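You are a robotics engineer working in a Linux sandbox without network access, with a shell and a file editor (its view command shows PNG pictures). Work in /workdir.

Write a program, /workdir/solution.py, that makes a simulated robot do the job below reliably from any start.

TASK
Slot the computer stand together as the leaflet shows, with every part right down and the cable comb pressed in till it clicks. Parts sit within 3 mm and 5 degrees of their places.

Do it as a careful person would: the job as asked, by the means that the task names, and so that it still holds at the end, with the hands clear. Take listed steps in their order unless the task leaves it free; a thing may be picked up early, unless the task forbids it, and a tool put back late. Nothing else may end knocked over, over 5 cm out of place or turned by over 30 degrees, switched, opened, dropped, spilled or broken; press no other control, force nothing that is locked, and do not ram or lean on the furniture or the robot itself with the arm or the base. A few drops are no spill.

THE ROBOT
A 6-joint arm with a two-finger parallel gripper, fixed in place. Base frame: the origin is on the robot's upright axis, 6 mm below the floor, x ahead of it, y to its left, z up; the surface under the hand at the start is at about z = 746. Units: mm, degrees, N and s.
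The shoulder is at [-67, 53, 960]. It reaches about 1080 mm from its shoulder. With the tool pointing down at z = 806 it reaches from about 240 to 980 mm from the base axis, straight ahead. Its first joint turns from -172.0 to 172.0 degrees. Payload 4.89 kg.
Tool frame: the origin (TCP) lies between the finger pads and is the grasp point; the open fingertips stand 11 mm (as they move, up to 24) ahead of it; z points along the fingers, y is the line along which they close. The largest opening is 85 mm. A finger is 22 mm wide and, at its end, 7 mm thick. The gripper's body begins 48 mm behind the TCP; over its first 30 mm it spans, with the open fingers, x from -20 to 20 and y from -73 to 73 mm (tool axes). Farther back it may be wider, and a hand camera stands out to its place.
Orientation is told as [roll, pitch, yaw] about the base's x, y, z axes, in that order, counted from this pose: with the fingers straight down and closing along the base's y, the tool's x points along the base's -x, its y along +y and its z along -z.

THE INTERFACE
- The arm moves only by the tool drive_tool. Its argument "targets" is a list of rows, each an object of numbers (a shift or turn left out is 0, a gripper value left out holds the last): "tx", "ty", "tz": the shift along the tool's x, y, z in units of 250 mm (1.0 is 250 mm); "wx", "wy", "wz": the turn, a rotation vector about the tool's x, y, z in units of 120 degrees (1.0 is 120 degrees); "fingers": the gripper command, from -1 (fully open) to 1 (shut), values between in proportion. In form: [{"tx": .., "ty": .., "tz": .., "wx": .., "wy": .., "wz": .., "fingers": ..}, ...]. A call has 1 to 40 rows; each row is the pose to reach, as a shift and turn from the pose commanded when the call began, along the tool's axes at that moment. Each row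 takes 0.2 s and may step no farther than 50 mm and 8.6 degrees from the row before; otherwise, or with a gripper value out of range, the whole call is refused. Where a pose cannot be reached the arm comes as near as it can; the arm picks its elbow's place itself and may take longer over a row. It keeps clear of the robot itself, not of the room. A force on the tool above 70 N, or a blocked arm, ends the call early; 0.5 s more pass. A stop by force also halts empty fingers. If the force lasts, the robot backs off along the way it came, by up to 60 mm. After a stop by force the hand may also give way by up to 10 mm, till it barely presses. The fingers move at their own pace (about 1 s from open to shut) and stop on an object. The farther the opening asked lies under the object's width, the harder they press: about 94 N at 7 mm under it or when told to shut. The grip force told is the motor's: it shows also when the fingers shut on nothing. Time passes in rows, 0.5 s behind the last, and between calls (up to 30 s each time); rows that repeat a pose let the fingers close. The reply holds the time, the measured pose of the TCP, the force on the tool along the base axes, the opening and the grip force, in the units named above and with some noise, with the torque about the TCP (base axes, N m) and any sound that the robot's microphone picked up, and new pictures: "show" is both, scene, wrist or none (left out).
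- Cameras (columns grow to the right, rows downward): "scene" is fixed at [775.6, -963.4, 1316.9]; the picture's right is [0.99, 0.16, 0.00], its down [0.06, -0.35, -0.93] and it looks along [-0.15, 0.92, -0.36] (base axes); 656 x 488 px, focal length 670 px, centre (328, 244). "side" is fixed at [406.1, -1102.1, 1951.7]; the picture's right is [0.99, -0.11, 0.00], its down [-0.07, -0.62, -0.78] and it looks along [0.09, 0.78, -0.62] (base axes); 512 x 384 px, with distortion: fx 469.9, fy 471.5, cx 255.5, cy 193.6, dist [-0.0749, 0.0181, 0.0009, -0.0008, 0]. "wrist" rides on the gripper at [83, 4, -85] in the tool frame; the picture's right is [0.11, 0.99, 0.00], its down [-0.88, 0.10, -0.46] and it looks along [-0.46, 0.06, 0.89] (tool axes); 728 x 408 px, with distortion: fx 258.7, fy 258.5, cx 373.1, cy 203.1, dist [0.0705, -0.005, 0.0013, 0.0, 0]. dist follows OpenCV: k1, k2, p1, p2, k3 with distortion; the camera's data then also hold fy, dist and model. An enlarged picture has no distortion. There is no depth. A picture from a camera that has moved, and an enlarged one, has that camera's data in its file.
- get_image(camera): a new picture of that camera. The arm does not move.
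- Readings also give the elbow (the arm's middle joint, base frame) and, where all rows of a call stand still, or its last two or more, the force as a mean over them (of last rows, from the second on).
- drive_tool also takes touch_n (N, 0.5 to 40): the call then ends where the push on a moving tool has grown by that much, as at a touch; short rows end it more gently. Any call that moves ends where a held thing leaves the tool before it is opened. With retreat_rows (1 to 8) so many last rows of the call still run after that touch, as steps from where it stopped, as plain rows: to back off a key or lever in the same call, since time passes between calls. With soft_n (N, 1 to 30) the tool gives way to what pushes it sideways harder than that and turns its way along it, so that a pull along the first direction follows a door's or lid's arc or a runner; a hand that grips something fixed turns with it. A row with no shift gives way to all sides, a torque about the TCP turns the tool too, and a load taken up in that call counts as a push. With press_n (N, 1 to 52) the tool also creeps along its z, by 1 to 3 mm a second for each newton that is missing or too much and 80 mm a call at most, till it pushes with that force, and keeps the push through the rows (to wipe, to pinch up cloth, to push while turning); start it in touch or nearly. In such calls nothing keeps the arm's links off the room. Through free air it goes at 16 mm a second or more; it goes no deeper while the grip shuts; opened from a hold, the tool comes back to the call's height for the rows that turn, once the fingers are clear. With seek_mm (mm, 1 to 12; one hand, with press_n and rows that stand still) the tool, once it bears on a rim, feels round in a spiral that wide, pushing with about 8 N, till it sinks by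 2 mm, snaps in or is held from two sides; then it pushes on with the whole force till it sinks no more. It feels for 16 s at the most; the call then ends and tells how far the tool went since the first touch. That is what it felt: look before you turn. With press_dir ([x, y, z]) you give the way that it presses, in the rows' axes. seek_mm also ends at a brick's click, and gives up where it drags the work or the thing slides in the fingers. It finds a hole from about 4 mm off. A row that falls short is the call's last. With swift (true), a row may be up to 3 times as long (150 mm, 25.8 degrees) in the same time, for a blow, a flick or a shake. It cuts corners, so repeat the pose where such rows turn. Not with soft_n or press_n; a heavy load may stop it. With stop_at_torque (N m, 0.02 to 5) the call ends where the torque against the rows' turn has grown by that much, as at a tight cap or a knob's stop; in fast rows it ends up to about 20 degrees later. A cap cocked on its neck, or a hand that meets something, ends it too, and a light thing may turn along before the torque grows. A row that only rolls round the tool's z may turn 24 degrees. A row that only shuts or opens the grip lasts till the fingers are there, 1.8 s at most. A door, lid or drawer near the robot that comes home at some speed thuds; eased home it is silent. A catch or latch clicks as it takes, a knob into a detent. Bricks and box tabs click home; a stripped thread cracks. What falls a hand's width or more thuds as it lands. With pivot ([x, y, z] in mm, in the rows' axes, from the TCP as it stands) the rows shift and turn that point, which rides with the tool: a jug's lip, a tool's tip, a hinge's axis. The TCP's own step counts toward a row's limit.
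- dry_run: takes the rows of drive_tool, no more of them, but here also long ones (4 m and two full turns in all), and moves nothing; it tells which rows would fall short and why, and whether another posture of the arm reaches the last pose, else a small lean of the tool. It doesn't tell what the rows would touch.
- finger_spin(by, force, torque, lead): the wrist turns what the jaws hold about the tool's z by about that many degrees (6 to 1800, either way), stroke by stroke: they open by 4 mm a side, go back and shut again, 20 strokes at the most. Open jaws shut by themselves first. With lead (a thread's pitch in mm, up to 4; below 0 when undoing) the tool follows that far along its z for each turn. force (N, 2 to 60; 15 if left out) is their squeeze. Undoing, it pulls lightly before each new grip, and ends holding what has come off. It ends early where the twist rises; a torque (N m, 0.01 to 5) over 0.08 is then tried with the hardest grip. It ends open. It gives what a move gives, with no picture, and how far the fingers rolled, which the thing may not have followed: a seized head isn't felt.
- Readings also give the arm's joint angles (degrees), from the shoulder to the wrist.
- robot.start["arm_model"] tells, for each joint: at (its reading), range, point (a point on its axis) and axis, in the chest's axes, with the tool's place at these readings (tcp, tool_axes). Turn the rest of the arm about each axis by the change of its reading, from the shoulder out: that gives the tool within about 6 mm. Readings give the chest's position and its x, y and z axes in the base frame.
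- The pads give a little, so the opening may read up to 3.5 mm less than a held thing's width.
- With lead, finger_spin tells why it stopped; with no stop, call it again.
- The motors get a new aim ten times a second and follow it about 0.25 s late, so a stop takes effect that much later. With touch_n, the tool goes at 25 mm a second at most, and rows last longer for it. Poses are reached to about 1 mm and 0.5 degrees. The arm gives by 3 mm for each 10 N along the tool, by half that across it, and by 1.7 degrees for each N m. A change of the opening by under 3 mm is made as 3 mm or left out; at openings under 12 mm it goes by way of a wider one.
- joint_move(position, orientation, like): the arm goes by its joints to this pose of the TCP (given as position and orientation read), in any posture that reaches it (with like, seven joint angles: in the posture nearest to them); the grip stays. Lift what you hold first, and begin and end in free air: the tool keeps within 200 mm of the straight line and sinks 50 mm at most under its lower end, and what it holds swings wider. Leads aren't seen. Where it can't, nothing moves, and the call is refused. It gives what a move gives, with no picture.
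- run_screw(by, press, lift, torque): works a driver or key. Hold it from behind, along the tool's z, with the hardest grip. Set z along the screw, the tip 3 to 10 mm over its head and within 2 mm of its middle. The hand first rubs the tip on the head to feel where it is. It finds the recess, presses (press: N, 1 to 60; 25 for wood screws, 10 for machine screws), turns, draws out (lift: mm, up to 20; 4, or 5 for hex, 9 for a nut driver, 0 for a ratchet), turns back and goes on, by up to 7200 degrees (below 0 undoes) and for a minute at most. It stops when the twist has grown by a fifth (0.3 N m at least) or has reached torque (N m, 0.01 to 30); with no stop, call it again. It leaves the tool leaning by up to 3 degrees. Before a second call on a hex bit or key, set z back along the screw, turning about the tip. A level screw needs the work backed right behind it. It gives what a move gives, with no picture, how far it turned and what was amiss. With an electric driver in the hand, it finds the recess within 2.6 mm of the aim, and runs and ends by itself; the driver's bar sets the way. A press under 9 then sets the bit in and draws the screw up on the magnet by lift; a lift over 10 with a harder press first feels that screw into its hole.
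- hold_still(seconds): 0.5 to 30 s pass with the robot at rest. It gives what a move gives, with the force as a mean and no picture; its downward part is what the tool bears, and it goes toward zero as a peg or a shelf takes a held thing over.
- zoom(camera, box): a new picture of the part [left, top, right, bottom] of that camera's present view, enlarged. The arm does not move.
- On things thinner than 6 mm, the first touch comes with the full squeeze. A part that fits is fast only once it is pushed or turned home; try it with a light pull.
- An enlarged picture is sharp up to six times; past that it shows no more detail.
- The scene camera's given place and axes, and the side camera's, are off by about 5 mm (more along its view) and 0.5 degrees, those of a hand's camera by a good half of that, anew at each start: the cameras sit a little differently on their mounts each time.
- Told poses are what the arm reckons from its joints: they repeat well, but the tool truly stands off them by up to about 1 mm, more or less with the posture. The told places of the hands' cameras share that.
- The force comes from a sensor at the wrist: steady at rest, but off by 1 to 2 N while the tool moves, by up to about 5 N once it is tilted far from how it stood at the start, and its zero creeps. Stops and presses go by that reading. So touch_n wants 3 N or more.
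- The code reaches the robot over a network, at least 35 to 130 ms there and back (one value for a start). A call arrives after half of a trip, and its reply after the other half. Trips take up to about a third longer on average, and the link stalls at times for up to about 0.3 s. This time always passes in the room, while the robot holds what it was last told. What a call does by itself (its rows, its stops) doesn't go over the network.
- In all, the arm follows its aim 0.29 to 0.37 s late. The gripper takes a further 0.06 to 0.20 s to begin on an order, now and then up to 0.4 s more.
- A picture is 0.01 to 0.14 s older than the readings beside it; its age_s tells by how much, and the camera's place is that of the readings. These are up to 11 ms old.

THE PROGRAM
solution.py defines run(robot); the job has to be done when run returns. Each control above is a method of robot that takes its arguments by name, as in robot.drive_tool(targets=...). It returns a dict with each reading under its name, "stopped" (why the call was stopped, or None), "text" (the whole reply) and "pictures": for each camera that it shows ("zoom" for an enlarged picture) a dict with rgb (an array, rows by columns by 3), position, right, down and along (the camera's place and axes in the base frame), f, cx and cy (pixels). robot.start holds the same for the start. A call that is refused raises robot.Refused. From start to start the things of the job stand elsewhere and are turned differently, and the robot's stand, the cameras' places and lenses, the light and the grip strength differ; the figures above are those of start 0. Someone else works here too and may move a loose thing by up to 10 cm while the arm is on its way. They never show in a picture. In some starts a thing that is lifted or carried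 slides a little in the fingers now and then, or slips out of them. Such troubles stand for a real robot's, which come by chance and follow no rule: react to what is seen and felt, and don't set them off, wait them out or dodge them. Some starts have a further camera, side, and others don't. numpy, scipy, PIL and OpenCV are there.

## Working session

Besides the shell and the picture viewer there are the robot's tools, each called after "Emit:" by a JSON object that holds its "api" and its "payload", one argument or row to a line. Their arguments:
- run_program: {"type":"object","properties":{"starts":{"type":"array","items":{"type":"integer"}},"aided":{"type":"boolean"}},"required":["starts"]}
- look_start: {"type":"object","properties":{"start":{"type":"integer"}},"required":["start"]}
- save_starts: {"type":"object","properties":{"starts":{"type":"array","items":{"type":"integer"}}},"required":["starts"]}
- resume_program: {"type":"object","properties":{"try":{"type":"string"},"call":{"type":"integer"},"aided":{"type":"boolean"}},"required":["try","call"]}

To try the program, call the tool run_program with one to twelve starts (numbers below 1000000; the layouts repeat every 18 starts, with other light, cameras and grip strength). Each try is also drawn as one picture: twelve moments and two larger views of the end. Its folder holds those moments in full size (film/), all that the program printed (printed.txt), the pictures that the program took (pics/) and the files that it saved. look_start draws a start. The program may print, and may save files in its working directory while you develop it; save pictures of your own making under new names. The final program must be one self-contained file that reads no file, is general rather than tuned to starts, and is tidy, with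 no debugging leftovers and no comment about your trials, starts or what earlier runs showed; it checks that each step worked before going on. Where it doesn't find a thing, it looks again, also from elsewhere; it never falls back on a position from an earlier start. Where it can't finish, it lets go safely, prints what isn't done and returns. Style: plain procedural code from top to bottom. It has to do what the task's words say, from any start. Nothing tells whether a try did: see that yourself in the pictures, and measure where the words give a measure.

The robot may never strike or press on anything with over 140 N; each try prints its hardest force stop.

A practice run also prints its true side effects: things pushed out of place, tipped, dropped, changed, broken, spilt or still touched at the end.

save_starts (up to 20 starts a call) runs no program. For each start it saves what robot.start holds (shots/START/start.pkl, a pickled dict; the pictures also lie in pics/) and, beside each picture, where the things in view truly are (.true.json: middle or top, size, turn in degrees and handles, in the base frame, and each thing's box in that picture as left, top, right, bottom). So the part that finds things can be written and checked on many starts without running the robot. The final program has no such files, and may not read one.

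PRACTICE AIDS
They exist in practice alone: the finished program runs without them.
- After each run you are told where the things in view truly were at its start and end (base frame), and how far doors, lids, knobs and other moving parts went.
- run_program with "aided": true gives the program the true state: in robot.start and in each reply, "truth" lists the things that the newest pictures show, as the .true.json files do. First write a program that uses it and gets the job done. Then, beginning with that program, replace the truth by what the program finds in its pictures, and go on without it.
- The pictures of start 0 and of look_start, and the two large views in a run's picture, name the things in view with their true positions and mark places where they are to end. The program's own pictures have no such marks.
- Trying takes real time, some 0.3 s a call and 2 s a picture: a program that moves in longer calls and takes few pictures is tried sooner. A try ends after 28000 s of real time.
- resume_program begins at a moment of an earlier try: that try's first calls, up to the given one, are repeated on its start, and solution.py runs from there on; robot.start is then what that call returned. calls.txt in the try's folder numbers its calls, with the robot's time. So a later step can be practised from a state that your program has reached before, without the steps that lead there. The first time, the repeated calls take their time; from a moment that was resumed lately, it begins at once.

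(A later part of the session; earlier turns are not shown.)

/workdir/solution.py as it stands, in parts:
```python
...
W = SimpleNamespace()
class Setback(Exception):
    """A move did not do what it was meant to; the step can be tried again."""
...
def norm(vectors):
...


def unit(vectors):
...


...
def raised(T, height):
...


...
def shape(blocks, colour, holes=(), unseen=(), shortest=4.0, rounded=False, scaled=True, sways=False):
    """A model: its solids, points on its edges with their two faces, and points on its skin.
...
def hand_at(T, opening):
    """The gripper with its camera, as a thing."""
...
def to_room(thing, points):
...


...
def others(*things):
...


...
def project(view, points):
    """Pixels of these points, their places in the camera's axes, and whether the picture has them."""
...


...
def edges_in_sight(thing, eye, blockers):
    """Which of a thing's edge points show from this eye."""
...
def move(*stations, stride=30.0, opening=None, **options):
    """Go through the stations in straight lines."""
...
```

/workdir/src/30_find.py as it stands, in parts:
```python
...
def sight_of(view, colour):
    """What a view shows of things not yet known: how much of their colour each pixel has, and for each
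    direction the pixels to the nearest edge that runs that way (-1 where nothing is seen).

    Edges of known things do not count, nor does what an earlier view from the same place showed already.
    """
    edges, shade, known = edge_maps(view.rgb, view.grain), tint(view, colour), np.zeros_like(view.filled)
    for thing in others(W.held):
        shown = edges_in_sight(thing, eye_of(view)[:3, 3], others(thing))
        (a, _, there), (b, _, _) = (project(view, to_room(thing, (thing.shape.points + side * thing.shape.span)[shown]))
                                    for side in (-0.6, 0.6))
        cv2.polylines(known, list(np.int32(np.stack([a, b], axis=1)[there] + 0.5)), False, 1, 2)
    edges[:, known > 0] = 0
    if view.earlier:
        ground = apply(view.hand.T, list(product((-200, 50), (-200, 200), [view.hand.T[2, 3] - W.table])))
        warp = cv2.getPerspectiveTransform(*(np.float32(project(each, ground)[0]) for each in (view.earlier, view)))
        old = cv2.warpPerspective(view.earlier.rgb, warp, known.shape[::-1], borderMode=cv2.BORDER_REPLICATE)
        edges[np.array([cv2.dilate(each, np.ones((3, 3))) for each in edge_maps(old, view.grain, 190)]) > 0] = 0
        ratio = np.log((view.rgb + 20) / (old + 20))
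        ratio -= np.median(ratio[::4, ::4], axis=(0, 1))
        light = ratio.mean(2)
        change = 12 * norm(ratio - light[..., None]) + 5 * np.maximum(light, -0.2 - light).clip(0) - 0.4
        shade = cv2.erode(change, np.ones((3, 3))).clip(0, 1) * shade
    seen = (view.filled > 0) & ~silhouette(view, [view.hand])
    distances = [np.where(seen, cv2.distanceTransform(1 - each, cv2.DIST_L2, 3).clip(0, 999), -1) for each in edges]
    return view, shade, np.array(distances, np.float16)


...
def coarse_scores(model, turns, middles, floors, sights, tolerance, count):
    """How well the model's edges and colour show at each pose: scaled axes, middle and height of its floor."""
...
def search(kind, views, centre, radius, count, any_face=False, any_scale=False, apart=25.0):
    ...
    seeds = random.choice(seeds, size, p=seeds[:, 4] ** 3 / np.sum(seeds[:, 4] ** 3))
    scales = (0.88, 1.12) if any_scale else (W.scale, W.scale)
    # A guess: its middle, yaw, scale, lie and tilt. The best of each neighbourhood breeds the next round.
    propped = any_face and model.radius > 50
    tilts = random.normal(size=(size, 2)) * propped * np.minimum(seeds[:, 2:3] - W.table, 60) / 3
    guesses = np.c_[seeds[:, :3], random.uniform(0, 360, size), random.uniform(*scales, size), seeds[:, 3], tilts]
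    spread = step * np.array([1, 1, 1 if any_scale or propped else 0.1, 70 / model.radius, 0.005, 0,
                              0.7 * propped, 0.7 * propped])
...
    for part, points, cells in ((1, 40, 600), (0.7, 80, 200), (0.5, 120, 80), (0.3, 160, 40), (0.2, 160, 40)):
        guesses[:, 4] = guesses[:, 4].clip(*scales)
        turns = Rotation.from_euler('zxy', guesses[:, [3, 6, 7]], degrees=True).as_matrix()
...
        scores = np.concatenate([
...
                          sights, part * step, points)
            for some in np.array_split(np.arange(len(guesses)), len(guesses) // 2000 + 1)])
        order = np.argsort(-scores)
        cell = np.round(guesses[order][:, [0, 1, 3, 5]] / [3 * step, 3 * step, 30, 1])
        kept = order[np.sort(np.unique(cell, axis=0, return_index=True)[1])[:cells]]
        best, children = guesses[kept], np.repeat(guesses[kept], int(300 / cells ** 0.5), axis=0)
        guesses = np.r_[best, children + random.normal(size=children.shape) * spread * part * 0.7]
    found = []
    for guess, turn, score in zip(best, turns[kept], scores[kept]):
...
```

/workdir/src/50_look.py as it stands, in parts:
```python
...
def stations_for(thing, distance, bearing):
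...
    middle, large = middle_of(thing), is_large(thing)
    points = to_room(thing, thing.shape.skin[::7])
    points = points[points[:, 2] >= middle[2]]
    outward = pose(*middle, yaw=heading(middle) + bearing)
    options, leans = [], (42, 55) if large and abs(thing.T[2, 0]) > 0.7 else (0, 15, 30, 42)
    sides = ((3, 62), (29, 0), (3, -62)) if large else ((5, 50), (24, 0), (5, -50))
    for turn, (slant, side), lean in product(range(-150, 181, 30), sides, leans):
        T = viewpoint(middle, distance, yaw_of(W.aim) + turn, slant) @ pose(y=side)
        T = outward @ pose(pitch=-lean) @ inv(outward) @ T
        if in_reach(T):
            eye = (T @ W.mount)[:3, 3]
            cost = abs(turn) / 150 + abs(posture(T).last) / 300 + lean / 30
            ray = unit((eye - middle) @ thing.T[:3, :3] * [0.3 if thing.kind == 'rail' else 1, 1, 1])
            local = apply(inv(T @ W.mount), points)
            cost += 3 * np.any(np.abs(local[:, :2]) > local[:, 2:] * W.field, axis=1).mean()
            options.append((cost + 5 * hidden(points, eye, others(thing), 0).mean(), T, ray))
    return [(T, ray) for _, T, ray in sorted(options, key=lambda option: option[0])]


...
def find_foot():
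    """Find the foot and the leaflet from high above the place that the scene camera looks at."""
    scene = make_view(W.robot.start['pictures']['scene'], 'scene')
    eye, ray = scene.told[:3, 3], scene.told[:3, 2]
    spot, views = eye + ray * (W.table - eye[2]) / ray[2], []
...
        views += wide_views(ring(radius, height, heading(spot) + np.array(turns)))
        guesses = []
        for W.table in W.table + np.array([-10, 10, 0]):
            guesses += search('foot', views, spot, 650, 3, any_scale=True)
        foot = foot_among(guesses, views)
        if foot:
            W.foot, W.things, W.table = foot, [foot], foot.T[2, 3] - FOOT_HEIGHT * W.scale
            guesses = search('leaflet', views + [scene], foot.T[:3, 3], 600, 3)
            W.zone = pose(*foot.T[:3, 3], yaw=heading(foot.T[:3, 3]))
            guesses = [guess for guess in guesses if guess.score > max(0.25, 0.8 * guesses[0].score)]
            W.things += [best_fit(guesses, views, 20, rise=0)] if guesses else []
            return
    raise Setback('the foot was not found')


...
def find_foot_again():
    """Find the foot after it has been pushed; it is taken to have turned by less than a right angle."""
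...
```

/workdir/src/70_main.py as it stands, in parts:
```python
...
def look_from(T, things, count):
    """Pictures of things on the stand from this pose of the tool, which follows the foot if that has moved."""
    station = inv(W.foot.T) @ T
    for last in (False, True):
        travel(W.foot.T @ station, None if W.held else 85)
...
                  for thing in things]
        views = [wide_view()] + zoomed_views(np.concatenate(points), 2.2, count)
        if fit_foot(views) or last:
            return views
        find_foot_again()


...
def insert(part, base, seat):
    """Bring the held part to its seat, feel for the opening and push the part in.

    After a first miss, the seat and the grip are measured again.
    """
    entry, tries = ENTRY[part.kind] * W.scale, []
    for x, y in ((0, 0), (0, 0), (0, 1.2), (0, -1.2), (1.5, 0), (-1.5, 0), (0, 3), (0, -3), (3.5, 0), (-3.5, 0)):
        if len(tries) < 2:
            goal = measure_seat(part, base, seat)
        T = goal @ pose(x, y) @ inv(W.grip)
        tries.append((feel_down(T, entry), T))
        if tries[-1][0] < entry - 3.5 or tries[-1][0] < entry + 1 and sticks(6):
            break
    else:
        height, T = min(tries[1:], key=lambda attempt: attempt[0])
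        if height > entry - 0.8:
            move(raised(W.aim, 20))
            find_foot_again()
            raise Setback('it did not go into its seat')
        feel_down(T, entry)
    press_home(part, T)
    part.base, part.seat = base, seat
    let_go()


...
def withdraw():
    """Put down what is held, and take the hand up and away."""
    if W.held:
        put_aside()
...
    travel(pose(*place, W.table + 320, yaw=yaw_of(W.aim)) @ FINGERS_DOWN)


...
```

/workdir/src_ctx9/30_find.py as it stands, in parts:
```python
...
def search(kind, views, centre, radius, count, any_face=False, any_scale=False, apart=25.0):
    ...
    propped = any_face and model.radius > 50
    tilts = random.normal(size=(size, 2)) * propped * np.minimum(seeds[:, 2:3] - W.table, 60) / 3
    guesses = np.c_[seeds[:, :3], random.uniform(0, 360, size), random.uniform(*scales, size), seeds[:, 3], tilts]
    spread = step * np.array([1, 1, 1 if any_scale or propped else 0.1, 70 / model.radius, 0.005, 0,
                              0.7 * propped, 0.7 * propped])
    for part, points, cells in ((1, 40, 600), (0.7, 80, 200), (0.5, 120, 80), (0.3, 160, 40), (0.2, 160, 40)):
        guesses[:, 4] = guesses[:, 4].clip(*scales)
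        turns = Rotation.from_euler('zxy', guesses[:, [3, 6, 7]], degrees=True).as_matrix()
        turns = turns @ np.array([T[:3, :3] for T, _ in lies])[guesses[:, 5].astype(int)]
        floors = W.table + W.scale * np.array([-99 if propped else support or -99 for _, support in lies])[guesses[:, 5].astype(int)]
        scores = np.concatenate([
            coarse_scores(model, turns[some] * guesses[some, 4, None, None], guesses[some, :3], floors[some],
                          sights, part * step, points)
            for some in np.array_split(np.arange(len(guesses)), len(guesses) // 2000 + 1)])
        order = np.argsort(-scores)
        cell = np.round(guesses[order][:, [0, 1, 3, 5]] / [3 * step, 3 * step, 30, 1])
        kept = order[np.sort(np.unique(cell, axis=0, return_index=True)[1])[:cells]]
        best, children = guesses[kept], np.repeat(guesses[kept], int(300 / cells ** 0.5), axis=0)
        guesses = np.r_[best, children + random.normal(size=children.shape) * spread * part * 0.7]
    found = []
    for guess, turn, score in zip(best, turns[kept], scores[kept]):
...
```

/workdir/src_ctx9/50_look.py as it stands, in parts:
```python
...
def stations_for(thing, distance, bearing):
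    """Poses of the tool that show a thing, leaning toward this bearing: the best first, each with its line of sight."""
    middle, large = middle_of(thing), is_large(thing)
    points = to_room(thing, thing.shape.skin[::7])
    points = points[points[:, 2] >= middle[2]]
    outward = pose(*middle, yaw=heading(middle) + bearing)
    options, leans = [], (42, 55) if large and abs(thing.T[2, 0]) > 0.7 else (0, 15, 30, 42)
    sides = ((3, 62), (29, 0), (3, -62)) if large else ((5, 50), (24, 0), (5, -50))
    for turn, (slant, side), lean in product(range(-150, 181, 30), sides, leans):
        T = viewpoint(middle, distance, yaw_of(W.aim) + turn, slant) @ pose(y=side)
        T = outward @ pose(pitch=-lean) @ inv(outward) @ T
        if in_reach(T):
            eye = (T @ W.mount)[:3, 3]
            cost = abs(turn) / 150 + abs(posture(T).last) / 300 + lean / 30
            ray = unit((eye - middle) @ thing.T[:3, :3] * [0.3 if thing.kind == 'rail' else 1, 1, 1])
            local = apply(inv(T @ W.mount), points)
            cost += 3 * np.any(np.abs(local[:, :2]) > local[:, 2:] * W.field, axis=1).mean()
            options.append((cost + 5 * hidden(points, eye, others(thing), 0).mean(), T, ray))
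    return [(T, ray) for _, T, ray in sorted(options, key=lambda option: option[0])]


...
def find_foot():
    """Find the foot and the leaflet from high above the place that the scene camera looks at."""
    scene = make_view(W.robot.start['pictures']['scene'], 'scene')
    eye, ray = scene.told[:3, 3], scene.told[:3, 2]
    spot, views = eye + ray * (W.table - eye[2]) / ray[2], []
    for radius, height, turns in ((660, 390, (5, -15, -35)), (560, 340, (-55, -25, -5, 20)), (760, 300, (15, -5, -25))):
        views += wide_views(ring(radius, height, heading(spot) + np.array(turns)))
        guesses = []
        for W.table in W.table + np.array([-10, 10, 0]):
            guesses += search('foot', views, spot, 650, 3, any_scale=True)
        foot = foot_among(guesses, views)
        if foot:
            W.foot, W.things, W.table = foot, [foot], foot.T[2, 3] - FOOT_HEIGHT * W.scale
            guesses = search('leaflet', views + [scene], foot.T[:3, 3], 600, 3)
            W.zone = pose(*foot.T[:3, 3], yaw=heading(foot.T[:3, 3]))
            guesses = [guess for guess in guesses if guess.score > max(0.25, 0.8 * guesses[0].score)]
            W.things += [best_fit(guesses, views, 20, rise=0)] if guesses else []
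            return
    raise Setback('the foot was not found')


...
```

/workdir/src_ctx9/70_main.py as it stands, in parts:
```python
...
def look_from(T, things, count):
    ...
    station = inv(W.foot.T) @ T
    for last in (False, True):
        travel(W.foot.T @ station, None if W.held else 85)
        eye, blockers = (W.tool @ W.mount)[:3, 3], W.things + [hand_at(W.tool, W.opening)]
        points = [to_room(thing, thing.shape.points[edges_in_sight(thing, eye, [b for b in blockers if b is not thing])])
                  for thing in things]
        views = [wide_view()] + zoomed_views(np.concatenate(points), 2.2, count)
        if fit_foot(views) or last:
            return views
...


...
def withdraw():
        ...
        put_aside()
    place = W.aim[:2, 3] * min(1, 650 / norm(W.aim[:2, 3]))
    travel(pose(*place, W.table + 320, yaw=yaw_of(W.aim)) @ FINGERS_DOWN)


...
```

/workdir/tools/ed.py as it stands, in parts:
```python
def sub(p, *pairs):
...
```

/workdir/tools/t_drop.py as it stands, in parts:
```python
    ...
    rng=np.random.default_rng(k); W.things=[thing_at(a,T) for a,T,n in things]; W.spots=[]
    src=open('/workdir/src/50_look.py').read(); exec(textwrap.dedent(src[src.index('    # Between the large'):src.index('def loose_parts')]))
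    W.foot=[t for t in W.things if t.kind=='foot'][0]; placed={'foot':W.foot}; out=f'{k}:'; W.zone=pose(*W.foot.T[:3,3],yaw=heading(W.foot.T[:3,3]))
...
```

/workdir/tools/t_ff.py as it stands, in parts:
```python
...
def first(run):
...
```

```bash
cd /workdir && cp -r src src_ctx9 && python3 - <<'E'
exec(open('tools/ed.py').read())
sub('70_main.py',
"""            move(raised(W.aim, 20))
            raise Setback('it did not go into its seat')""",
"""            move(raised(W.aim, 20))
            find_foot_again()
            raise Setback('it did not go into its seat')""",
"    place = W.aim[:2, 3] * min(1, 650 / norm(W.aim[:2, 3]))\n",
"    place = unit(W.aim[:2, 3]) * np.clip(norm(W.aim[:2, 3]), 480, 650)\n",
"""        eye, blockers = (W.tool @ W.mount)[:3, 3], W.things + [hand_at(W.tool, W.opening)]
        points = [to_room(thing, thing.shape.points[edges_in_sight(thing, eye, [b for b in blockers if b is not thing])])
                  for thing in things]
""",
"""        eye, hand = (W.tool @ W.mount)[:3, 3], hand_at(W.tool, W.opening)
        points = [to_room(thing, thing.shape.points[edges_in_sight(thing, eye, others(thing) + [hand])])
                  for thing in things]
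""")
sub('30_find.py',
"""        turns = turns @ np.array([T[:3, :3] for T, _ in lies])[guesses[:, 5].astype(int)]
        floors = W.table + W.scale * np.array([-99 if propped else support or -99 for _, support in lies])[guesses[:, 5].astype(int)]
        scores = np.concatenate([
            coarse_scores(model, turns[some] * guesses[some, 4, None, None], guesses[some, :3], floors[some],
""",
"""        lie = guesses[:, 5].astype(int)
        turns = turns @ rests[lie]
        scores = np.concatenate([
            coarse_scores(model, turns[some] * guesses[some, 4, None, None], guesses[some, :3], floors[lie[some]],
""",
"""    for part, points, cells in ((1, 40, 600)""",
"""    rests = np.array([T[:3, :3] for T, _ in lies])
    floors = W.table + W.scale * np.array([support if support and not propped else -99 for _, support in lies])
    for part, points, cells in ((1, 40, 600)""")
sub('50_look.py',
"""    for radius, height, turns in ((660, 390, (5, -15, -35)), (560, 340, (-55, -25, -5, 20)), (760, 300, (15, -5, -25))):
""",
"""    sweeps = (660, 390, (5, -15, -35)), (560, 340, (-55, -25, -5, 20)), (760, 300, (15, -5, -25))
    for radius, height, turns in sweeps:
""",
'''"""Poses of the tool that show a thing, leaning toward this bearing: the best first, each with its line of sight."""''',
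'''"""Poses of the tool that show a thing, leaning to this bearing, with their lines of sight; the best first."""''')
E
sh tools/final.sh; python3 -m pyflakes solution.py; awk 'length>118{print FILENAME": "FNR": "length}' src/*.py
python3 - <<'E'
import ast,re
s=open('/workdir/solution.py').read(); t=ast.parse(s)
for n in t.body:
    names=[n.name] if isinstance(n,(ast.FunctionDef,ast.ClassDef)) else [x.id for g in getattr(n,'targets',[]) for x in ast.walk(g) if isinstance(x,ast.Name)]
    for m in names:
        if len(re.findall(r'\b'+m+r'\b',s))<2: print('unused',m)
for a in sorted(set(re.findall(r'\bW\.(\w+)',s))):
    if len(re.findall(r'\bW\.'+a+r'\b',s))<2: print('W unused',a)
E
```

```text
1949 solution.py
src/30_find.py: 37: 120
unused run
python3.13: No module named pyflakes
```

```bash
cd /workdir && diff -r src src_ctx9 | grep -c '^[<>]'; python3 - <<'E'
exec(open('tools/ed.py').read())
s=open('src/30_find.py').read()
old="""        (a, _, there), (b, _, _) = (project(view, to_room(thing, (thing.shape.points + side * thing.shape.span)[shown]))
                                    for side in (-0.6, 0.6))
"""
if old in s:
    sub('30_find.py', old,
"""        points, span = thing.shape.points[shown], 0.6 * thing.shape.span[shown]
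        (a, _, there), (b, _, _) = (project(view, to_room(thing, ends)) for ends in (points - span, points + span))
""")
E
sh tools/final.sh; grep -n "hooks\|dbg\|truth\|open(" solution.py
```

```text
20
1949 solution.py
1414:def is_open(points, obstacles, gap):
1443:                chosen += [spot] if is_open(skin + shift + spot, others(part), 2) else []
```

Emit:
{"api": "run_program", "payload": {
  "starts": [200,201,202,203,204,205,206,207,208,209,210,212],
  "aided": false
}}

```text
start 200: the program ran to its end; ended at 1113 s after 760 calls; force stops 0; side effects: none; picture: runs/059_start200/film.png
truly, at the start (base frame, mm): stand foot middle [592.0, 427.0, 753.0], turned 138.0 degrees; side cheek middle [277.0, 668.0, 805.0], turned -43.0 degrees; side cheek middle [311.0, 636.0, 805.0], turned -43.0 degrees; slotted rail middle [790.0, 156.0, 764.0], turned -134.0 degrees; plain rail middle [686.0, 247.0, 764.0], turned 46.0 degrees; slotted rail middle [725.0, 206.0, 764.0], turned -143.0 degrees; front stop middle [418.0, 330.0, 764.0], turned 106.0 degrees; front stop middle [387.0, 566.0, 770.0], turned 137.0 degrees; rest pad middle [141.0, 647.0, 756.0], turned -146.0 degrees; rest pad middle [346.0, 604.0, 761.0], turned 137.0 degrees; cable comb middle [403.0, 419.0, 755.0], turned 98.0 degrees; cheek rack middle [335.0, 613.0, 753.0], turned -43.0 degrees
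truly, at the end (base frame, mm): stand foot middle [587.0, 426.0, 753.0], turned 139.0 degrees; side cheek middle [520.0, 485.0, 806.0], turned 139.0 degrees; side cheek middle [654.0, 367.0, 806.0], turned 139.0 degrees; slotted rail middle [545.0, 378.0, 846.0], turned 139.0 degrees; plain rail middle [587.0, 426.0, 824.0], turned -41.0 degrees; slotted rail middle [629.0, 474.0, 803.0], turned 139.0 degrees; front stop middle [668.0, 440.0, 823.0], turned -41.0 degrees; front stop middle [591.0, 508.0, 823.0], turned -41.0 degrees; rest pad middle [507.0, 413.0, 858.0], turned 139.0 degrees; rest pad middle [584.0, 345.0, 858.0], turned -41.0 degrees; cable comb middle [609.0, 450.0, 764.0], turned -41.0 degrees; computer stand leaflet middle [735.0, 635.0, 878.0], turned -40.0 degrees; rail board middle [732.0, 213.0, 749.0], turned -41.0 degrees; cheek rack middle [335.0, 613.0, 753.0], turned -43.0 degrees
The stand is together.

start 201: the program ran to its end; ended at 925 s after 647 calls; force stops 0; side effects: none; picture: runs/059_start201/film.png
truly, at the start (base frame, mm): stand foot middle [546.0, 414.0, 742.0], turned -48.0 degrees; side cheek middle [228.0, 665.0, 797.0], turned -43.0 degrees; side cheek middle [264.0, 631.0, 797.0], turned -43.0 degrees; slotted rail middle [703.0, 215.0, 754.0], turned -145.0 degrees; plain rail middle [652.0, 244.0, 754.0], turned -146.0 degrees; slotted rail middle [743.0, 145.0, 754.0], turned -142.0 degrees; front stop middle [454.0, 752.0, 753.0], turned -5.0 degrees; front stop middle [344.0, 556.0, 759.0], turned 137.0 degrees; rest pad middle [325.0, 345.0, 745.0], turned 159.0 degrees; rest pad middle [300.0, 597.0, 750.0], turned 137.0 degrees; cable comb middle [360.0, 459.0, 744.0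], turned 38.0 degrees; rail board middle [700.0, 206.0, 738.0], turned -47.0 degrees
truly, at the end (base frame, mm): stand foot middle [546.0, 414.0, 742.0], turned -48.0 degrees; side cheek middle [484.0, 485.0, 798.0], turned -48.0 degrees; side cheek middle [609.0, 344.0, 798.0], turned -48.0 degrees; slotted rail middle [496.0, 369.0, 794.0], turned 132.0 degrees; plain rail middle [547.0, 414.0, 817.0], turned 132.0 degrees; slotted rail middle [597.0, 459.0, 840.0], turned 132.0 degrees; front stop middle [460.0, 410.0, 816.0], turned -49.0 degrees; front stop middle [532.0, 328.0, 816.0], turned -48.0 degrees; rest pad middle [633.0, 418.0, 853.0], turned 131.0 degrees; rest pad middle [561.0, 500.0, 853.0], turned -49.0 degrees; cable comb middle [520.0, 391.0, 754.0], turned -48.0 degrees; computer stand leaflet middle [723.0, 629.0, 866.0], turned -49.0 degrees; rail board middle [700.0, 206.0, 738.0], turned -47.0 degrees; cheek rack middle [289.0, 607.0, 742.0], turned -43.0 degrees
The stand is together.

start 202: the program ran to its end; ended at 1307 s after 798 calls; force stops 0; side effects: none; picture: runs/059_start202/film.png
truly, at the start (base frame, mm): stand foot middle [638.0, 378.0, 755.0], turned -72.0 degrees; side cheek middle [351.0, 603.0, 807.0], turned -46.0 degrees; side cheek middle [384.0, 569.0, 807.0], turned -46.0 degrees; slotted rail middle [815.0, 136.0, 766.0], turned -120.0 degrees; plain rail middle [777.0, 160.0, 766.0], turned 66.0 degrees; slotted rail middle [854.0, 96.0, 766.0], turned 54.0 degrees; front stop middle [476.0, 313.0, 766.0], turned -17.0 degrees; front stop middle [458.0, 494.0, 771.0], turned 134.0 degrees; rest pad middle [626.0, 659.0, 757.0], turned 123.0 degrees; rest pad middle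 [418.0, 535.0, 763.0], turned 134.0 degrees; cable comb middle [703.0, 454.0, 772.0], turned 1.0 degrees; rail board middle [815.0, 136.0, 750.0], turned -36.0 degrees
truly, at the end (base frame, mm): stand foot middle [640.0, 378.0, 755.0], turned -71.0 degrees; side cheek middle [611.0, 464.0, 808.0], turned -72.0 degrees; side cheek middle [669.0, 292.0, 808.0], turned -72.0 degrees; slotted rail middle [702.0, 398.0, 849.0], turned 108.0 degrees; plain rail middle [640.0, 378.0, 827.0], turned -72.0 degrees; slotted rail middle [579.0, 357.0, 805.0], turned 109.0 degrees; front stop middle [562.0, 407.0, 826.0], turned 109.0 degrees; front stop middle [596.0, 308.0, 826.0], turned 109.0 degrees; rest pad middle [719.0, 348.0, 861.0], turned -72.0 degrees; rest pad middle [685.0, 447.0, 861.0], turned -72.0 degrees; cable comb middle [608.0, 367.0, 766.0], turned 108.0 degrees; cheek rack middle [408.0, 545.0, 754.0], turned -46.0 degrees
The stand is together.

start 203: the program ran to its end; ended at 817 s after 578 calls; force stops 0; side effects: none; picture: runs/059_start203/film.png
truly, at the start (base frame, mm): stand foot middle [650.0, 233.0, 751.0], turned -149.0 degrees; side cheek middle [510.0, 591.0, 809.0], turned -75.0 degrees; side cheek middle [523.0, 540.0, 809.0], turned -75.0 degrees; slotted rail middle [781.0, 14.0, 763.0], turned -133.0 degrees; plain rail middle [736.0, 68.0, 763.0], turned 44.0 degrees; slotted rail middle [831.0, -29.0, 763.0], turned 37.0 degrees; front stop middle [544.0, 673.0, 763.0], turned -163.0 degrees; front stop middle [552.0, 429.0, 769.0], turned 105.0 degrees; rest pad middle [336.0, 557.0, 754.0], turned 79.0 degrees; rest pad middle [536.0, 489.0, 760.0], turned -79.0 degrees; cable comb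 middle [795.0, 346.0, 753.0], turned 83.0 degrees; rail board middle [798.0, 0.0, 746.0], turned -45.0 degrees
truly, at the end (base frame, mm): stand foot middle [650.0, 233.0, 751.0], turned -149.0 degrees; side cheek middle [735.0, 285.0, 810.0], turned -149.0 degrees; side cheek middle [565.0, 182.0, 810.0], turned -149.0 degrees; slotted rail middle [613.0, 294.0, 806.0], turned -149.0 degrees; plain rail middle [650.0, 233.0, 830.0], turned 31.0 degrees; slotted rail middle [687.0, 172.0, 854.0], turned 31.0 degrees; front stop middle [564.0, 264.0, 829.0], turned -148.0 degrees; front stop middle [662.0, 324.0, 829.0], turned 32.0 degrees; rest pad middle [638.0, 143.0, 868.0], turned 31.0 degrees; rest pad middle [737.0, 202.0, 868.0], turned -149.0 degrees; cable comb middle [631.0, 264.0, 763.0], turned 32.0 degrees; rail board middle [798.0, 0.0, 746.0], turned -45.0 degrees
truly, parts that move: door lever turns from 0 (shut) to 40 (open) degrees: -0 at the start, -0 to -0 on the way, -0 at the end
The stand is together.

start 204: the program ran to its end; ended at 800 s after 537 calls; force stops 0; side effects: none; picture: runs/059_start204/film.png
truly, at the start (base frame, mm): stand foot middle [460.0, 680.0, 757.0], turned 66.0 degrees; side cheek middle [150.0, 891.0, 813.0], turned -45.0 degrees; side cheek middle [185.0, 855.0, 813.0], turned -45.0 degrees; slotted rail middle [676.0, 535.0, 769.0], turned -110.0 degrees; plain rail middle [730.0, 506.0, 769.0], turned -109.0 degrees; slotted rail middle [596.0, 543.0, 769.0], turned 86.0 degrees; front stop middle [81.0, 699.0, 769.0], turned -87.0 degrees; front stop middle [263.0, 776.0, 775.0], turned 135.0 degrees; rest pad middle [164.0, 654.0, 760.0], turned -16.0 degrees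; rest pad middle [220.0, 819.0, 766.0], turned 135.0 degrees; cable comb middle [279.0, 612.0, 759.0], turned 44.0 degrees; rail board middle [656.0, 535.0, 753.0], turned -21.0 degrees
truly, at the end (base frame, mm): stand foot middle [460.0, 680.0, 757.0], turned 66.0 degrees; side cheek middle [421.0, 593.0, 814.0], turned 66.0 degrees; side cheek middle [499.0, 768.0, 814.0], turned 66.0 degrees; slotted rail middle [398.0, 709.0, 857.0], turned -114.0 degrees; plain rail middle [460.0, 681.0, 833.0], turned -114.0 degrees; slotted rail middle [522.0, 653.0, 810.0], turned 66.0 degrees; front stop middle [500.0, 602.0, 832.0], turned -114.0 degrees; front stop middle [544.0, 703.0, 832.0], turned 66.0 degrees; rest pad middle [375.0, 658.0, 870.0], turned 66.0 degrees; rest pad middle [420.0, 759.0, 870.0], turned 66.0 degrees; cable comb middle [492.0, 666.0, 769.0], turned 66.0 degrees; cheek rack middle [210.0, 830.0, 757.0], turned -45.0 degrees
The stand is together.

start 205: the program ran to its end; ended at 847 s after 559 calls; force stops 0; side effects: none; picture: runs/059_start205/film.png
truly, at the start (base frame, mm): stand foot middle [643.0, 401.0, 751.0], turned -61.0 degrees; side cheek middle [443.0, 722.0, 810.0], turned -64.0 degrees; side cheek middle [467.0, 674.0, 810.0], turned -64.0 degrees; slotted rail middle [824.0, 163.0, 763.0], turned 31.0 degrees; plain rail middle [835.0, 123.0, 763.0], turned -152.0 degrees; slotted rail middle [789.0, 202.0, 763.0], turned -147.0 degrees; front stop middle [368.0, 782.0, 763.0], turned 35.0 degrees; front stop middle [518.0, 568.0, 770.0], turned 116.0 degrees; rest pad middle [282.0, 726.0, 754.0], turned -79.0 degrees; rest pad middle [490.0, 626.0, 760.0], turned 116.0 degrees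; cable comb middle [606.0, 603.0, 770.0], turned -152.0 degrees; rail board middle [812.0, 165.0, 746.0], turned -59.0 degrees
truly, at the end (base frame, mm): stand foot middle [644.0, 402.0, 751.0], turned -60.0 degrees; side cheek middle [694.0, 314.0, 811.0], turned -60.0 degrees; side cheek middle [594.0, 491.0, 811.0], turned -60.0 degrees; slotted rail middle [707.0, 438.0, 857.0], turned -60.0 degrees; plain rail middle [644.0, 402.0, 832.0], turned -60.0 degrees; slotted rail middle [581.0, 366.0, 807.0], turned 120.0 degrees; front stop middle [552.0, 417.0, 831.0], turned -61.0 degrees; front stop middle [611.0, 315.0, 831.0], turned -61.0 degrees; rest pad middle [678.0, 489.0, 871.0], turned 120.0 degrees; rest pad middle [737.0, 386.0, 871.0], turned -60.0 degrees; cable comb middle [611.0, 384.0, 764.0], turned 120.0 degrees; cheek rack middle [483.0, 640.0, 751.0], turned -64.0 degrees; rail board middle [812.0, 165.0, 746.0], turned -59.0 degrees
The stand is together.

start 206: the program ran to its end; ended at 1070 s after 713 calls; force stops 0; side effects: none; picture: runs/059_start206/film.png
truly, at the start (base frame, mm): stand foot middle [598.0, 347.0, 757.0], turned -58.0 degrees; side cheek middle [399.0, 628.0, 809.0], turned -63.0 degrees; side cheek middle [420.0, 586.0, 809.0], turned -63.0 degrees; slotted rail middle [779.0, 73.0, 769.0], turned -142.0 degrees; plain rail middle [726.0, 145.0, 769.0], turned 33.0 degrees; slotted rail middle [811.0, 39.0, 769.0], turned -148.0 degrees; front stop middle [353.0, 372.0, 768.0], turned 133.0 degrees; front stop middle [466.0, 493.0, 773.0], turned 117.0 degrees; rest pad middle [452.0, 223.0, 759.0], turned -98.0 degrees; rest pad middle [441.0, 543.0, 765.0], turned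 117.0 degrees; cable comb middle [509.0, 387.0, 774.0], turned -76.0 degrees; cheek rack middle [435.0, 556.0, 756.0], turned -63.0 degrees
truly, at the end (base frame, mm): stand foot middle [598.0, 347.0, 757.0], turned -58.0 degrees; side cheek middle [645.0, 271.0, 810.0], turned -58.0 degrees; side cheek middle [551.0, 424.0, 810.0], turned -58.0 degrees; slotted rail middle [544.0, 314.0, 807.0], turned -58.0 degrees; plain rail middle [598.0, 348.0, 828.0], turned -58.0 degrees; slotted rail middle [653.0, 382.0, 850.0], turned 122.0 degrees; front stop middle [516.0, 358.0, 827.0], turned 122.0 degrees; front stop middle [571.0, 269.0, 827.0], turned -58.0 degrees; rest pad middle [625.0, 426.0, 862.0], turned -58.0 degrees; rest pad middle [680.0, 338.0, 863.0], turned 122.0 degrees; cable comb middle [570.0, 330.0, 768.0], turned 122.0 degrees; computer stand leaflet middle [824.0, 526.0, 881.0], turned -54.0 degrees; cheek rack middle [435.0, 556.0, 756.0], turned -63.0 degrees
The stand is together.

start 207: the program ran to its end; ended at 798 s after 540 calls; force stops 0; side effects: none; picture: runs/059_start207/film.png
truly, at the start (base frame, mm): stand foot middle [643.0, 499.0, 753.0], turned -19.0 degrees; side cheek middle [334.0, 714.0, 809.0], turned -25.0 degrees; side cheek middle [380.0, 693.0, 809.0], turned -25.0 degrees; slotted rail middle [875.0, 342.0, 764.0], turned 60.0 degrees; plain rail middle [933.0, 309.0, 764.0], turned -116.0 degrees; slotted rail middle [817.0, 381.0, 764.0], turned -115.0 degrees; front stop middle [215.0, 750.0, 764.0], turned 110.0 degrees; front stop middle [481.0, 646.0, 770.0], turned 157.0 degrees; rest pad middle [604.0, 336.0, 755.0], turned -30.0 degrees; rest pad middle [426.0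, 672.0, 761.0], turned 155.0 degrees; cable comb middle [527.0, 470.0, 771.0], turned -7.0 degrees; door lever middle [-202.0, 700.0, 1025.0], turned to -0.0 degrees (shut 0.0, open 40.0); cheek rack middle [412.0, 678.0, 752.0], turned -25.0 degrees
truly, at the end (base frame, mm): stand foot middle [642.0, 500.0, 753.0], turned -19.0 degrees; side cheek middle [733.0, 468.0, 810.0], turned -20.0 degrees; side cheek middle [552.0, 532.0, 810.0], turned -19.0 degrees; slotted rail middle [666.0, 565.0, 853.0], turned -20.0 degrees; plain rail middle [642.0, 500.0, 829.0], turned 160.0 degrees; slotted rail middle [619.0, 435.0, 806.0], turned 161.0 degrees; front stop middle [567.0, 454.0, 828.0], turned -19.0 degrees; front stop middle [672.0, 417.0, 828.0], turned 160.0 degrees; rest pad middle [718.0, 546.0, 866.0], turned -20.0 degrees; rest pad middle [613.0, 584.0, 866.0], turned 161.0 degrees; cable comb middle [630.0, 467.0, 764.0], turned -19.0 degrees; cheek rack middle [412.0, 678.0, 752.0], turned -25.0 degrees
truly, parts that move: door lever turns from 0 (shut) to 40 (open) degrees: -0 at the start, -0 to -0 on the way, -0 at the end
The stand is together.

start 208: the program ran to its end; ended at 988 s after 632 calls; force stops 0; side effects: none; picture: runs/059_start208/film.png
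truly, at the start (base frame, mm): stand foot middle [435.0, 515.0, 751.0], turned -49.0 degrees; side cheek middle [174.0, 786.0, 809.0], turned -47.0 degrees; side cheek middle [210.0, 747.0, 809.0], turned -47.0 degrees; slotted rail middle [694.0, 289.0, 763.0], turned 30.0 degrees; plain rail middle [658.0, 316.0, 763.0], turned 27.0 degrees; slotted rail middle [591.0, 376.0, 763.0], turned -144.0 degrees; front stop middle [131.0, 573.0, 763.0], turned -136.0 degrees; front stop middle [289.0, 661.0, 769.0], turned 133.0 degrees; rest pad middle [87.0, 617.0, 753.0], turned 96.0 degrees; rest pad middle [246.0, 708.0, 760.0], turned 133.0 degrees; cable comb middle [327.0, 561.0, 770.0], turned -52.0 degrees; cheek rack middle [235.0, 720.0, 750.0], turned -47.0 degrees
truly, at the end (base frame, mm): stand foot middle [435.0, 515.0, 751.0], turned -49.0 degrees; side cheek middle [368.0, 591.0, 810.0], turned -49.0 degrees; side cheek middle [502.0, 440.0, 810.0], turned -49.0 degrees; slotted rail middle [490.0, 563.0, 855.0], turned 131.0 degrees; plain rail middle [435.0, 516.0, 831.0], turned 131.0 degrees; slotted rail middle [381.0, 468.0, 806.0], turned 131.0 degrees; front stop middle [343.0, 512.0, 830.0], turned -49.0 degrees; front stop middle [420.0, 424.0, 830.0], turned -49.0 degrees; rest pad middle [528.0, 520.0, 869.0], turned -49.0 degrees; rest pad middle [452.0, 607.0, 869.0], turned 131.0 degrees; cable comb middle [407.0, 491.0, 763.0], turned -49.0 degrees; computer stand leaflet middle [582.0, 745.0, 874.0], turned -43.0 degrees; cheek rack middle [235.0, 720.0, 750.0], turned -47.0 degrees; rail board middle [648.0, 318.0, 746.0], turned -57.0 degrees
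The stand is together.

start 209: the program ran to its end; ended at 952 s after 665 calls; force stops 0; side effects: none; picture: runs/059_start209/film.png
truly, at the start (base frame, mm): stand foot middle [746.0, 285.0, 745.0], turned 34.0 degrees; side cheek middle [484.0, 622.0, 799.0], turned -54.0 degrees; side cheek middle [512.0, 582.0, 799.0], turned -54.0 degrees; slotted rail middle [929.0, 13.0, 757.0], turned -133.0 degrees; plain rail middle [861.0, 46.0, 757.0], turned -135.0 degrees; slotted rail middle [815.0, 112.0, 757.0], turned -137.0 degrees; front stop middle [474.0, 376.0, 756.0], turned -125.0 degrees; front stop middle [576.0, 494.0, 762.0], turned 126.0 degrees; rest pad middle [771.0, 705.0, 748.0], turned -158.0 degrees; rest pad middle [541.0, 542.0, 753.0], turned 126.0 degrees; cable comb middle [705.0, 507.0, 747.0], turned 66.0 degrees; door lever middle [-63.0, 696.0, 1017.0], turned to -0.0 degrees (shut 0.0, open 40.0); cheek rack middle [533.0, 554.0, 745.0], turned -54.0 degrees
truly, at the end (base frame, mm): stand foot middle [746.0, 285.0, 745.0], turned 34.0 degrees; side cheek middle [669.0, 233.0, 800.0], turned 34.0 degrees; side cheek middle [824.0, 338.0, 800.0], turned 34.0 degrees; slotted rail middle [709.0, 341.0, 842.0], turned -146.0 degrees; plain rail middle [746.0, 285.0, 819.0], turned -146.0 degrees; slotted rail middle [784.0, 230.0, 797.0], turned -146.0 degrees; front stop middle [739.0, 200.0, 818.0], turned -146.0 degrees; front stop middle [829.0, 260.0, 818.0], turned -146.0 degrees; rest pad middle [665.0, 311.0, 855.0], turned -146.0 degrees; rest pad middle [755.0, 372.0, 855.0], turned 34.0 degrees; cable comb middle [766.0, 257.0, 756.0], turned 34.0 degrees; cheek rack middle [533.0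, 554.0, 745.0], turned -54.0 degrees
truly, parts that move: door lever turns from 0 (shut) to 40 (open) degrees: -0 at the start, -0 to -0 on the way, -0 at the end
The stand is together.

start 210: the program ran to its end; ended at 1013 s after 688 calls; force stops 0; side effects: none; picture: runs/059_start210/film.png
truly, at the start (base frame, mm): stand foot middle [579.0, 300.0, 754.0], turned 35.0 degrees; side cheek middle [333.0, 598.0, 808.0], turned -23.0 degrees; side cheek middle [378.0, 579.0, 808.0], turned -23.0 degrees; slotted rail middle [821.0, 63.0, 765.0], turned -151.0 degrees; plain rail middle [790.0, 100.0, 765.0], turned 26.0 degrees; slotted rail middle [741.0, 175.0, 765.0], turned 24.0 degrees; front stop middle [264.0, 413.0, 765.0], turned -115.0 degrees; front stop middle [479.0, 536.0, 771.0], turned 157.0 degrees; rest pad middle [373.0, 311.0, 756.0], turned 85.0 degrees; rest pad middle [424.0, 559.0, 762.0], turned 157.0 degrees; cable comb middle [513.0, 645.0, 771.0], turned 85.0 degrees; rail board middle [781.0, 123.0, 749.0], turned -61.0 degrees
truly, at the end (base frame, mm): stand foot middle [580.0, 301.0, 754.0], turned 35.0 degrees; side cheek middle [504.0, 247.0, 809.0], turned 35.0 degrees; side cheek middle [657.0, 356.0, 809.0], turned 35.0 degrees; slotted rail middle [542.0, 356.0, 851.0], turned -145.0 degrees; plain rail middle [581.0, 301.0, 829.0], turned 35.0 degrees; slotted rail middle [619.0, 246.0, 806.0], turned 35.0 degrees; front stop middle [575.0, 214.0, 827.0], turned -145.0 degrees; front stop middle [664.0, 278.0, 827.0], turned -145.0 degrees; rest pad middle [498.0, 325.0, 864.0], turned 35.0 degrees; rest pad middle [587.0, 388.0, 864.0], turned -144.0 degrees; cable comb middle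 [600.0, 273.0, 765.0], turned 35.0 degrees; computer stand leaflet middle [811.0, 552.0, 878.0], turned -38.0 degrees; rail board middle [781.0, 123.0, 749.0], turned -61.0 degrees; cheek rack middle [411.0, 565.0, 753.0], turned -23.0 degrees
The stand is together.

start 212: the program ran to its end; ended at 803 s after 548 calls; force stops 0; side effects: none; picture: runs/059_start212/film.png
truly, at the start (base frame, mm): stand foot middle [470.0, 475.0, 750.0], turned -36.0 degrees; side cheek middle [100.0, 623.0, 809.0], turned -36.0 degrees; side cheek middle [143.0, 591.0, 809.0], turned -36.0 degrees; slotted rail middle [692.0, 229.0, 762.0], turned -134.0 degrees; plain rail middle [755.0, 180.0, 762.0], turned -122.0 degrees; slotted rail middle [654.0, 262.0, 762.0], turned -128.0 degrees; front stop middle [236.0, 384.0, 763.0], turned 164.0 degrees; front stop middle [239.0, 522.0, 769.0], turned 144.0 degrees; rest pad middle [272.0, 683.0, 753.0], turned -145.0 degrees; rest pad middle [187.0, 560.0, 759.0], turned 144.0 degrees; cable comb middle [542.0, 597.0, 751.0], turned 142.0 degrees; rail board middle [692.0, 229.0, 745.0], turned -37.0 degrees; computer stand leaflet middle [658.0, 671.0, 874.0], turned -41.0 degrees
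truly, at the end (base frame, mm): stand foot middle [470.0, 476.0, 750.0], turned -36.0 degrees; side cheek middle [552.0, 416.0, 810.0], turned -36.0 degrees; side cheek middle [388.0, 537.0, 810.0], turned -36.0 degrees; slotted rail middle [513.0, 535.0, 856.0], turned 144.0 degrees; plain rail middle [470.0, 476.0, 831.0], turned 144.0 degrees; slotted rail middle [427.0, 418.0, 806.0], turned -36.0 degrees; front stop middle [379.0, 453.0, 830.0], turned 143.0 degrees; front stop middle [475.0, 383.0, 830.0], turned -36.0 degrees; rest pad middle [560.0, 501.0, 870.0], turned 144.0 degrees; rest pad middle [465.0, 571.0, 870.0], turned -36.0 degrees; cable comb middle [448.0, 446.0, 763.0], turned 144.0 degrees; computer stand leaflet middle [658.0, 671.0, 874.0], turned -41.0 degrees; cheek rack middle [173.0, 569.0, 750.0], turned -36.0 degrees
The stand is together.
```

```bash
cd /workdir && cp solution.py dev/solution_059.py; ls runs/059_start200 | head -20; ls runs/059_start200/film | head -20; head -5 runs/059_start200/calls.txt; grep -l "truly" -r runs/059_start200 --include=*.txt --include=*.json | head
```

```text
calls.txt
film
film.png
pics
printed.txt
solution.py
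00_0s.png
01_56s.png
02_85s.png
03_164s.png
04_203s.png
05_279s.png
06_349s.png
07_484s.png
08_607s.png
09_838s.png
10_982s.png
11_1113s.png
1 3.8 s drive_tool
2 3.9 s get_image
3 7.5 s drive_tool
4 7.7 s get_image
5 11.3 s drive_tool
```

View /workdir/runs/059_start202/film.png

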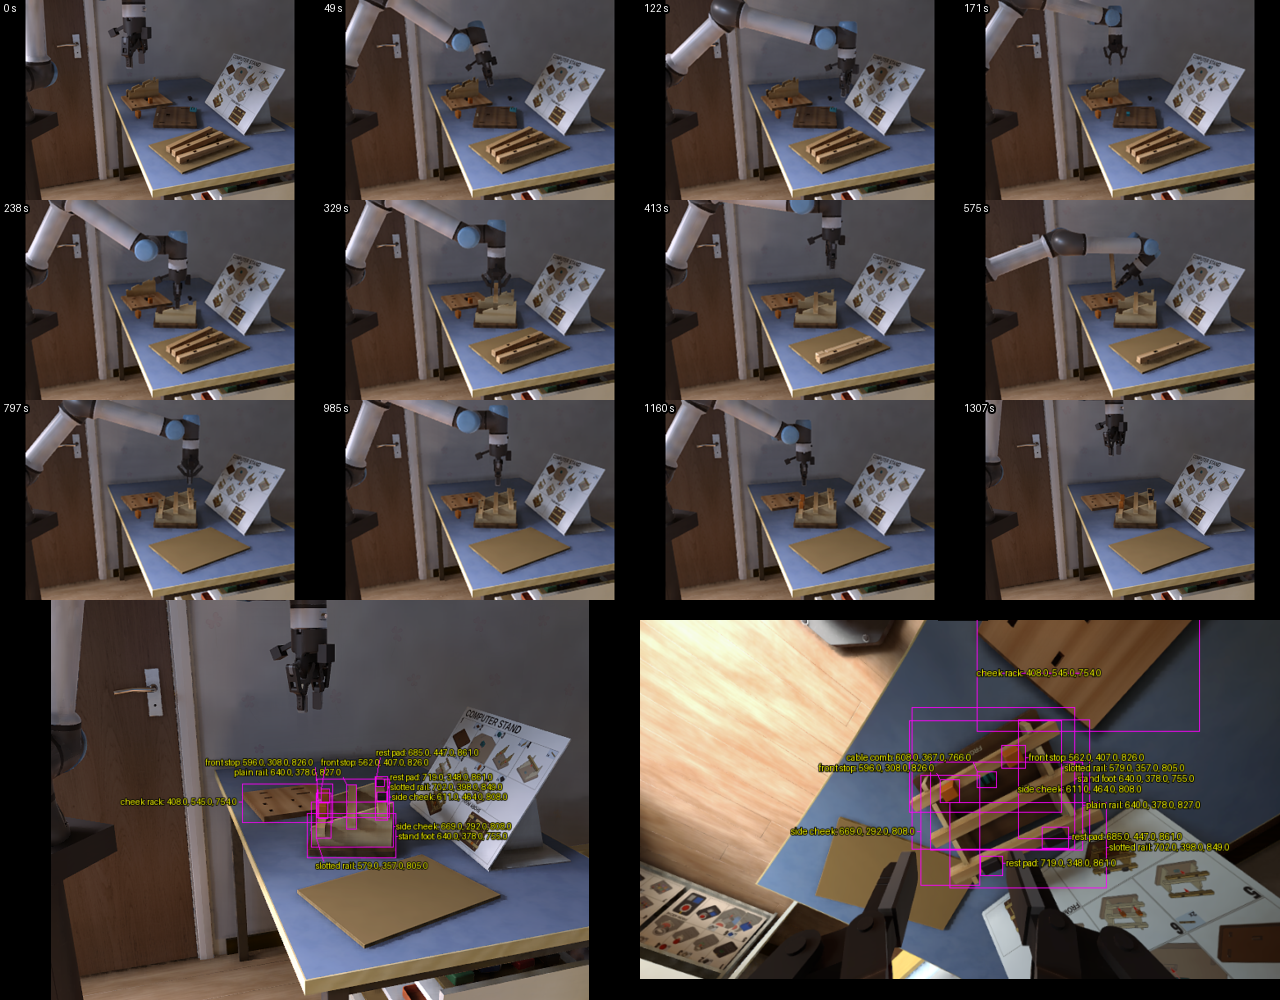

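```bash
cd /workdir && cat > tools/endcheck.py <<'E'
# rows: start, foot(x y z yaw), then cheek cheek rail plain rail stop stop pad pad comb as x y z yaw
import sys, numpy as np
from scipy.optimize import least_squares
kinds='cheek cheek rail plain rail stop stop pad pad comb'.split()
goals={'comb':[(0,-35,12.0)],'cheek':[(x,0,56.2) for x in(-95,95)],'rail':[(0,y,75.7+.342*y) for y in(-68,68)],'plain':[(0,0,75.7)],'stop':[(x,-68,74.5) for x in(-55,55)],'pad':[(x,68,112) for x in(-55,55)]}
for l in sys.stdin:
    v=np.array(l.replace(',',' ').split(),float)
    if not len(v): continue
    f=v[1:5]; P=v[5:].reshape(10,4); s=np.linalg.norm(P[0,:2]-P[1,:2])/190
    a=np.radians(f[3]); R=np.array([[np.cos(a),-np.sin(a),0],[np.sin(a),np.cos(a),0],[0,0,1]])
    D=np.array([min(((p[:3]-f[:3])@R-s*np.array(g) for g in goals[k]),key=np.linalg.norm) for k,p in zip(kinds,P)])
    n=np.linalg.norm(D,axis=1); t=np.abs((P[:,3]-f[3]+90)%180-90)
    print(int(v[0]),f's{s:.3f} worst {n.max():.1f} ({kinds[n.argmax()]}) dz {D[:,2].min():.1f}..{D[:,2].max():.1f} turn {t.max():.0f}')
E
python3 tools/endcheck.py <<'E'
200 587 426 753 139, 520 485 806 139, 654 367 806 139, 545 378 846 139, 587 426 824 -41, 629 474 803 139, 668 440 823 -41, 591 508 823 -41, 507 413 858 139, 584 345 858 -41, 609 450 764 -41
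201 546 414 742 -48, 484 485 798 -48, 609 344 798 -48, 496 369 794 132, 547 414 817 132, 597 459 840 132, 460 410 816 -49, 532 328 816 -48, 633 418 853 131, 561 500 853 -49, 520 391 754 -48
202 640 378 755 -71, 611 464 808 -72, 669 292 808 -72, 702 398 849 108, 640 378 827 -72, 579 357 805 109, 562 407 826 109, 596 308 826 109, 719 348 861 -72, 685 447 861 -72, 608 367 766 108
203 650 233 751 -149, 735 285 810 -149, 565 182 810 -149, 613 294 806 -149, 650 233 830 31, 687 172 854 31, 564 264 829 -148, 662 324 829 32, 638 143 868 31, 737 202 868 -149, 631 264 763 32
204 460 680 757 66, 421 593 814 66, 499 768 814 66, 398 709 857 -114, 460 681 833 -114, 522 653 810 66, 500 602 832 -114, 544 703 832 66, 375 658 870 66, 420 759 870 66, 492 666 769 66
205 644 402 751 -60, 694 314 811 -60, 594 491 811 -60, 707 438 857 -60, 644 402 832 -60, 581 366 807 120, 552 417 831 -61, 611 315 831 -61, 678 489 871 120, 737 386 871 -60, 611 384 764 120
206 598 347 757 -58, 645 271 810 -58, 551 424 810 -58, 544 314 807 -58, 598 348 828 -58, 653 382 850 122, 516 358 827 122, 571 269 827 -58, 625 426 862 -58, 680 338 863 122, 570 330 768 122
207 642 500 753 -19, 733 468 810 -20, 552 532 810 -19, 666 565 853 -20, 642 500 829 160, 619 435 806 161, 567 454 828 -19, 672 417 828 160, 718 546 866 -20, 613 584 866 161, 630 467 764 -19
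208 435 515 751 -49, 368 591 810 -49, 502 440 810 -49, 490 563 855 131, 435 516 831 131, 381 468 806 131, 343 512 830 -49, 420 424 830 -49, 528 520 869 -49, 452 607 869 131, 407 491 763 -49
209 746 285 745 34, 669 233 800 34, 824 338 800 34, 709 341 842 -146, 746 285 819 -146, 784 230 797 -146, 739 200 818 -146, 829 260 818 -146, 665 311 855 -146, 755 372 855 34, 766 257 756 34
210 580 301 754 35, 504 247 809 35, 657 356 809 35, 542 356 851 -145, 581 301 829 35, 619 246 806 35, 575 214 827 -145, 664 278 827 -145, 498 325 864 35, 587 388 864 -144, 600 273 765 35
212 470 476 750 -36, 552 416 810 -36, 388 537 810 -36, 513 535 856 144, 470 476 831 144, 427 418 806 -36, 379 453 830 143, 475 383 830 -36, 560 501 870 144, 465 571 870 -36, 448 446 763 144
E
awk '{print $4, $5, $6, $7, $8, $9, $10}' runs/059_start*/calls.txt | sort | uniq -c | sort -rn | head; ls runs/059_start202/pics | head -6; ls runs/059_start202/pics | wc -l; cat runs/059_start202/pics/$(ls runs/059_start202/pics | grep json | sed -n 5p) | head -c 700
```

```text
200 s0.940 worst 1.6 (pad) dz -0.3..0.7 turn 0
201 s0.992 worst 1.5 (cheek) dz -0.1..0.3 turn 1
202 s0.955 worst 2.2 (pad) dz -1.0..-0.1 turn 1
203 s1.046 worst 1.1 (pad) dz -0.6..0.2 turn 1
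204 s1.008 worst 1.3 (rail) dz -0.3..0.3 turn 0
205 s1.070 worst 1.5 (pad) dz -0.1..0.3 turn 1
206 s0.945 worst 1.2 (rail) dz -0.9..0.4 turn 0
207 s1.010 worst 1.6 (rail) dz -1.1..0.2 turn 1
208 s1.063 worst 2.0 (pad) dz -1.1..-0.2 turn 0
209 s0.985 worst 2.0 (pad) dz -0.8..0.3 turn 0
210 s0.989 worst 1.5 (pad) dz -0.9..0.2 turn 1
212 s1.073 worst 1.4 (stop) dz -0.3..0.1 turn 1
   4298 drive_tool      
   2409 zoom      
    958 get_image      
000_scene.json
000_scene.png
000_side.json
000_side.png
000_wrist.json
000_wrist.png
658
{"position": [449.2, 360.8, 1213.0], "right": [-0.6345, 0.7728, 0.0136], "down": [0.7058, 0.5719, 0.4181], "along": [0.3154, 0.2749, -0.9083], "f": 253.6, "cx": 370.6, "cy": 205.1, "fy": 253.5, "dist": [0.1, -0.0216, -0.0006, 0.001, 0], "model": "radial", "age_s": 0.049}
```

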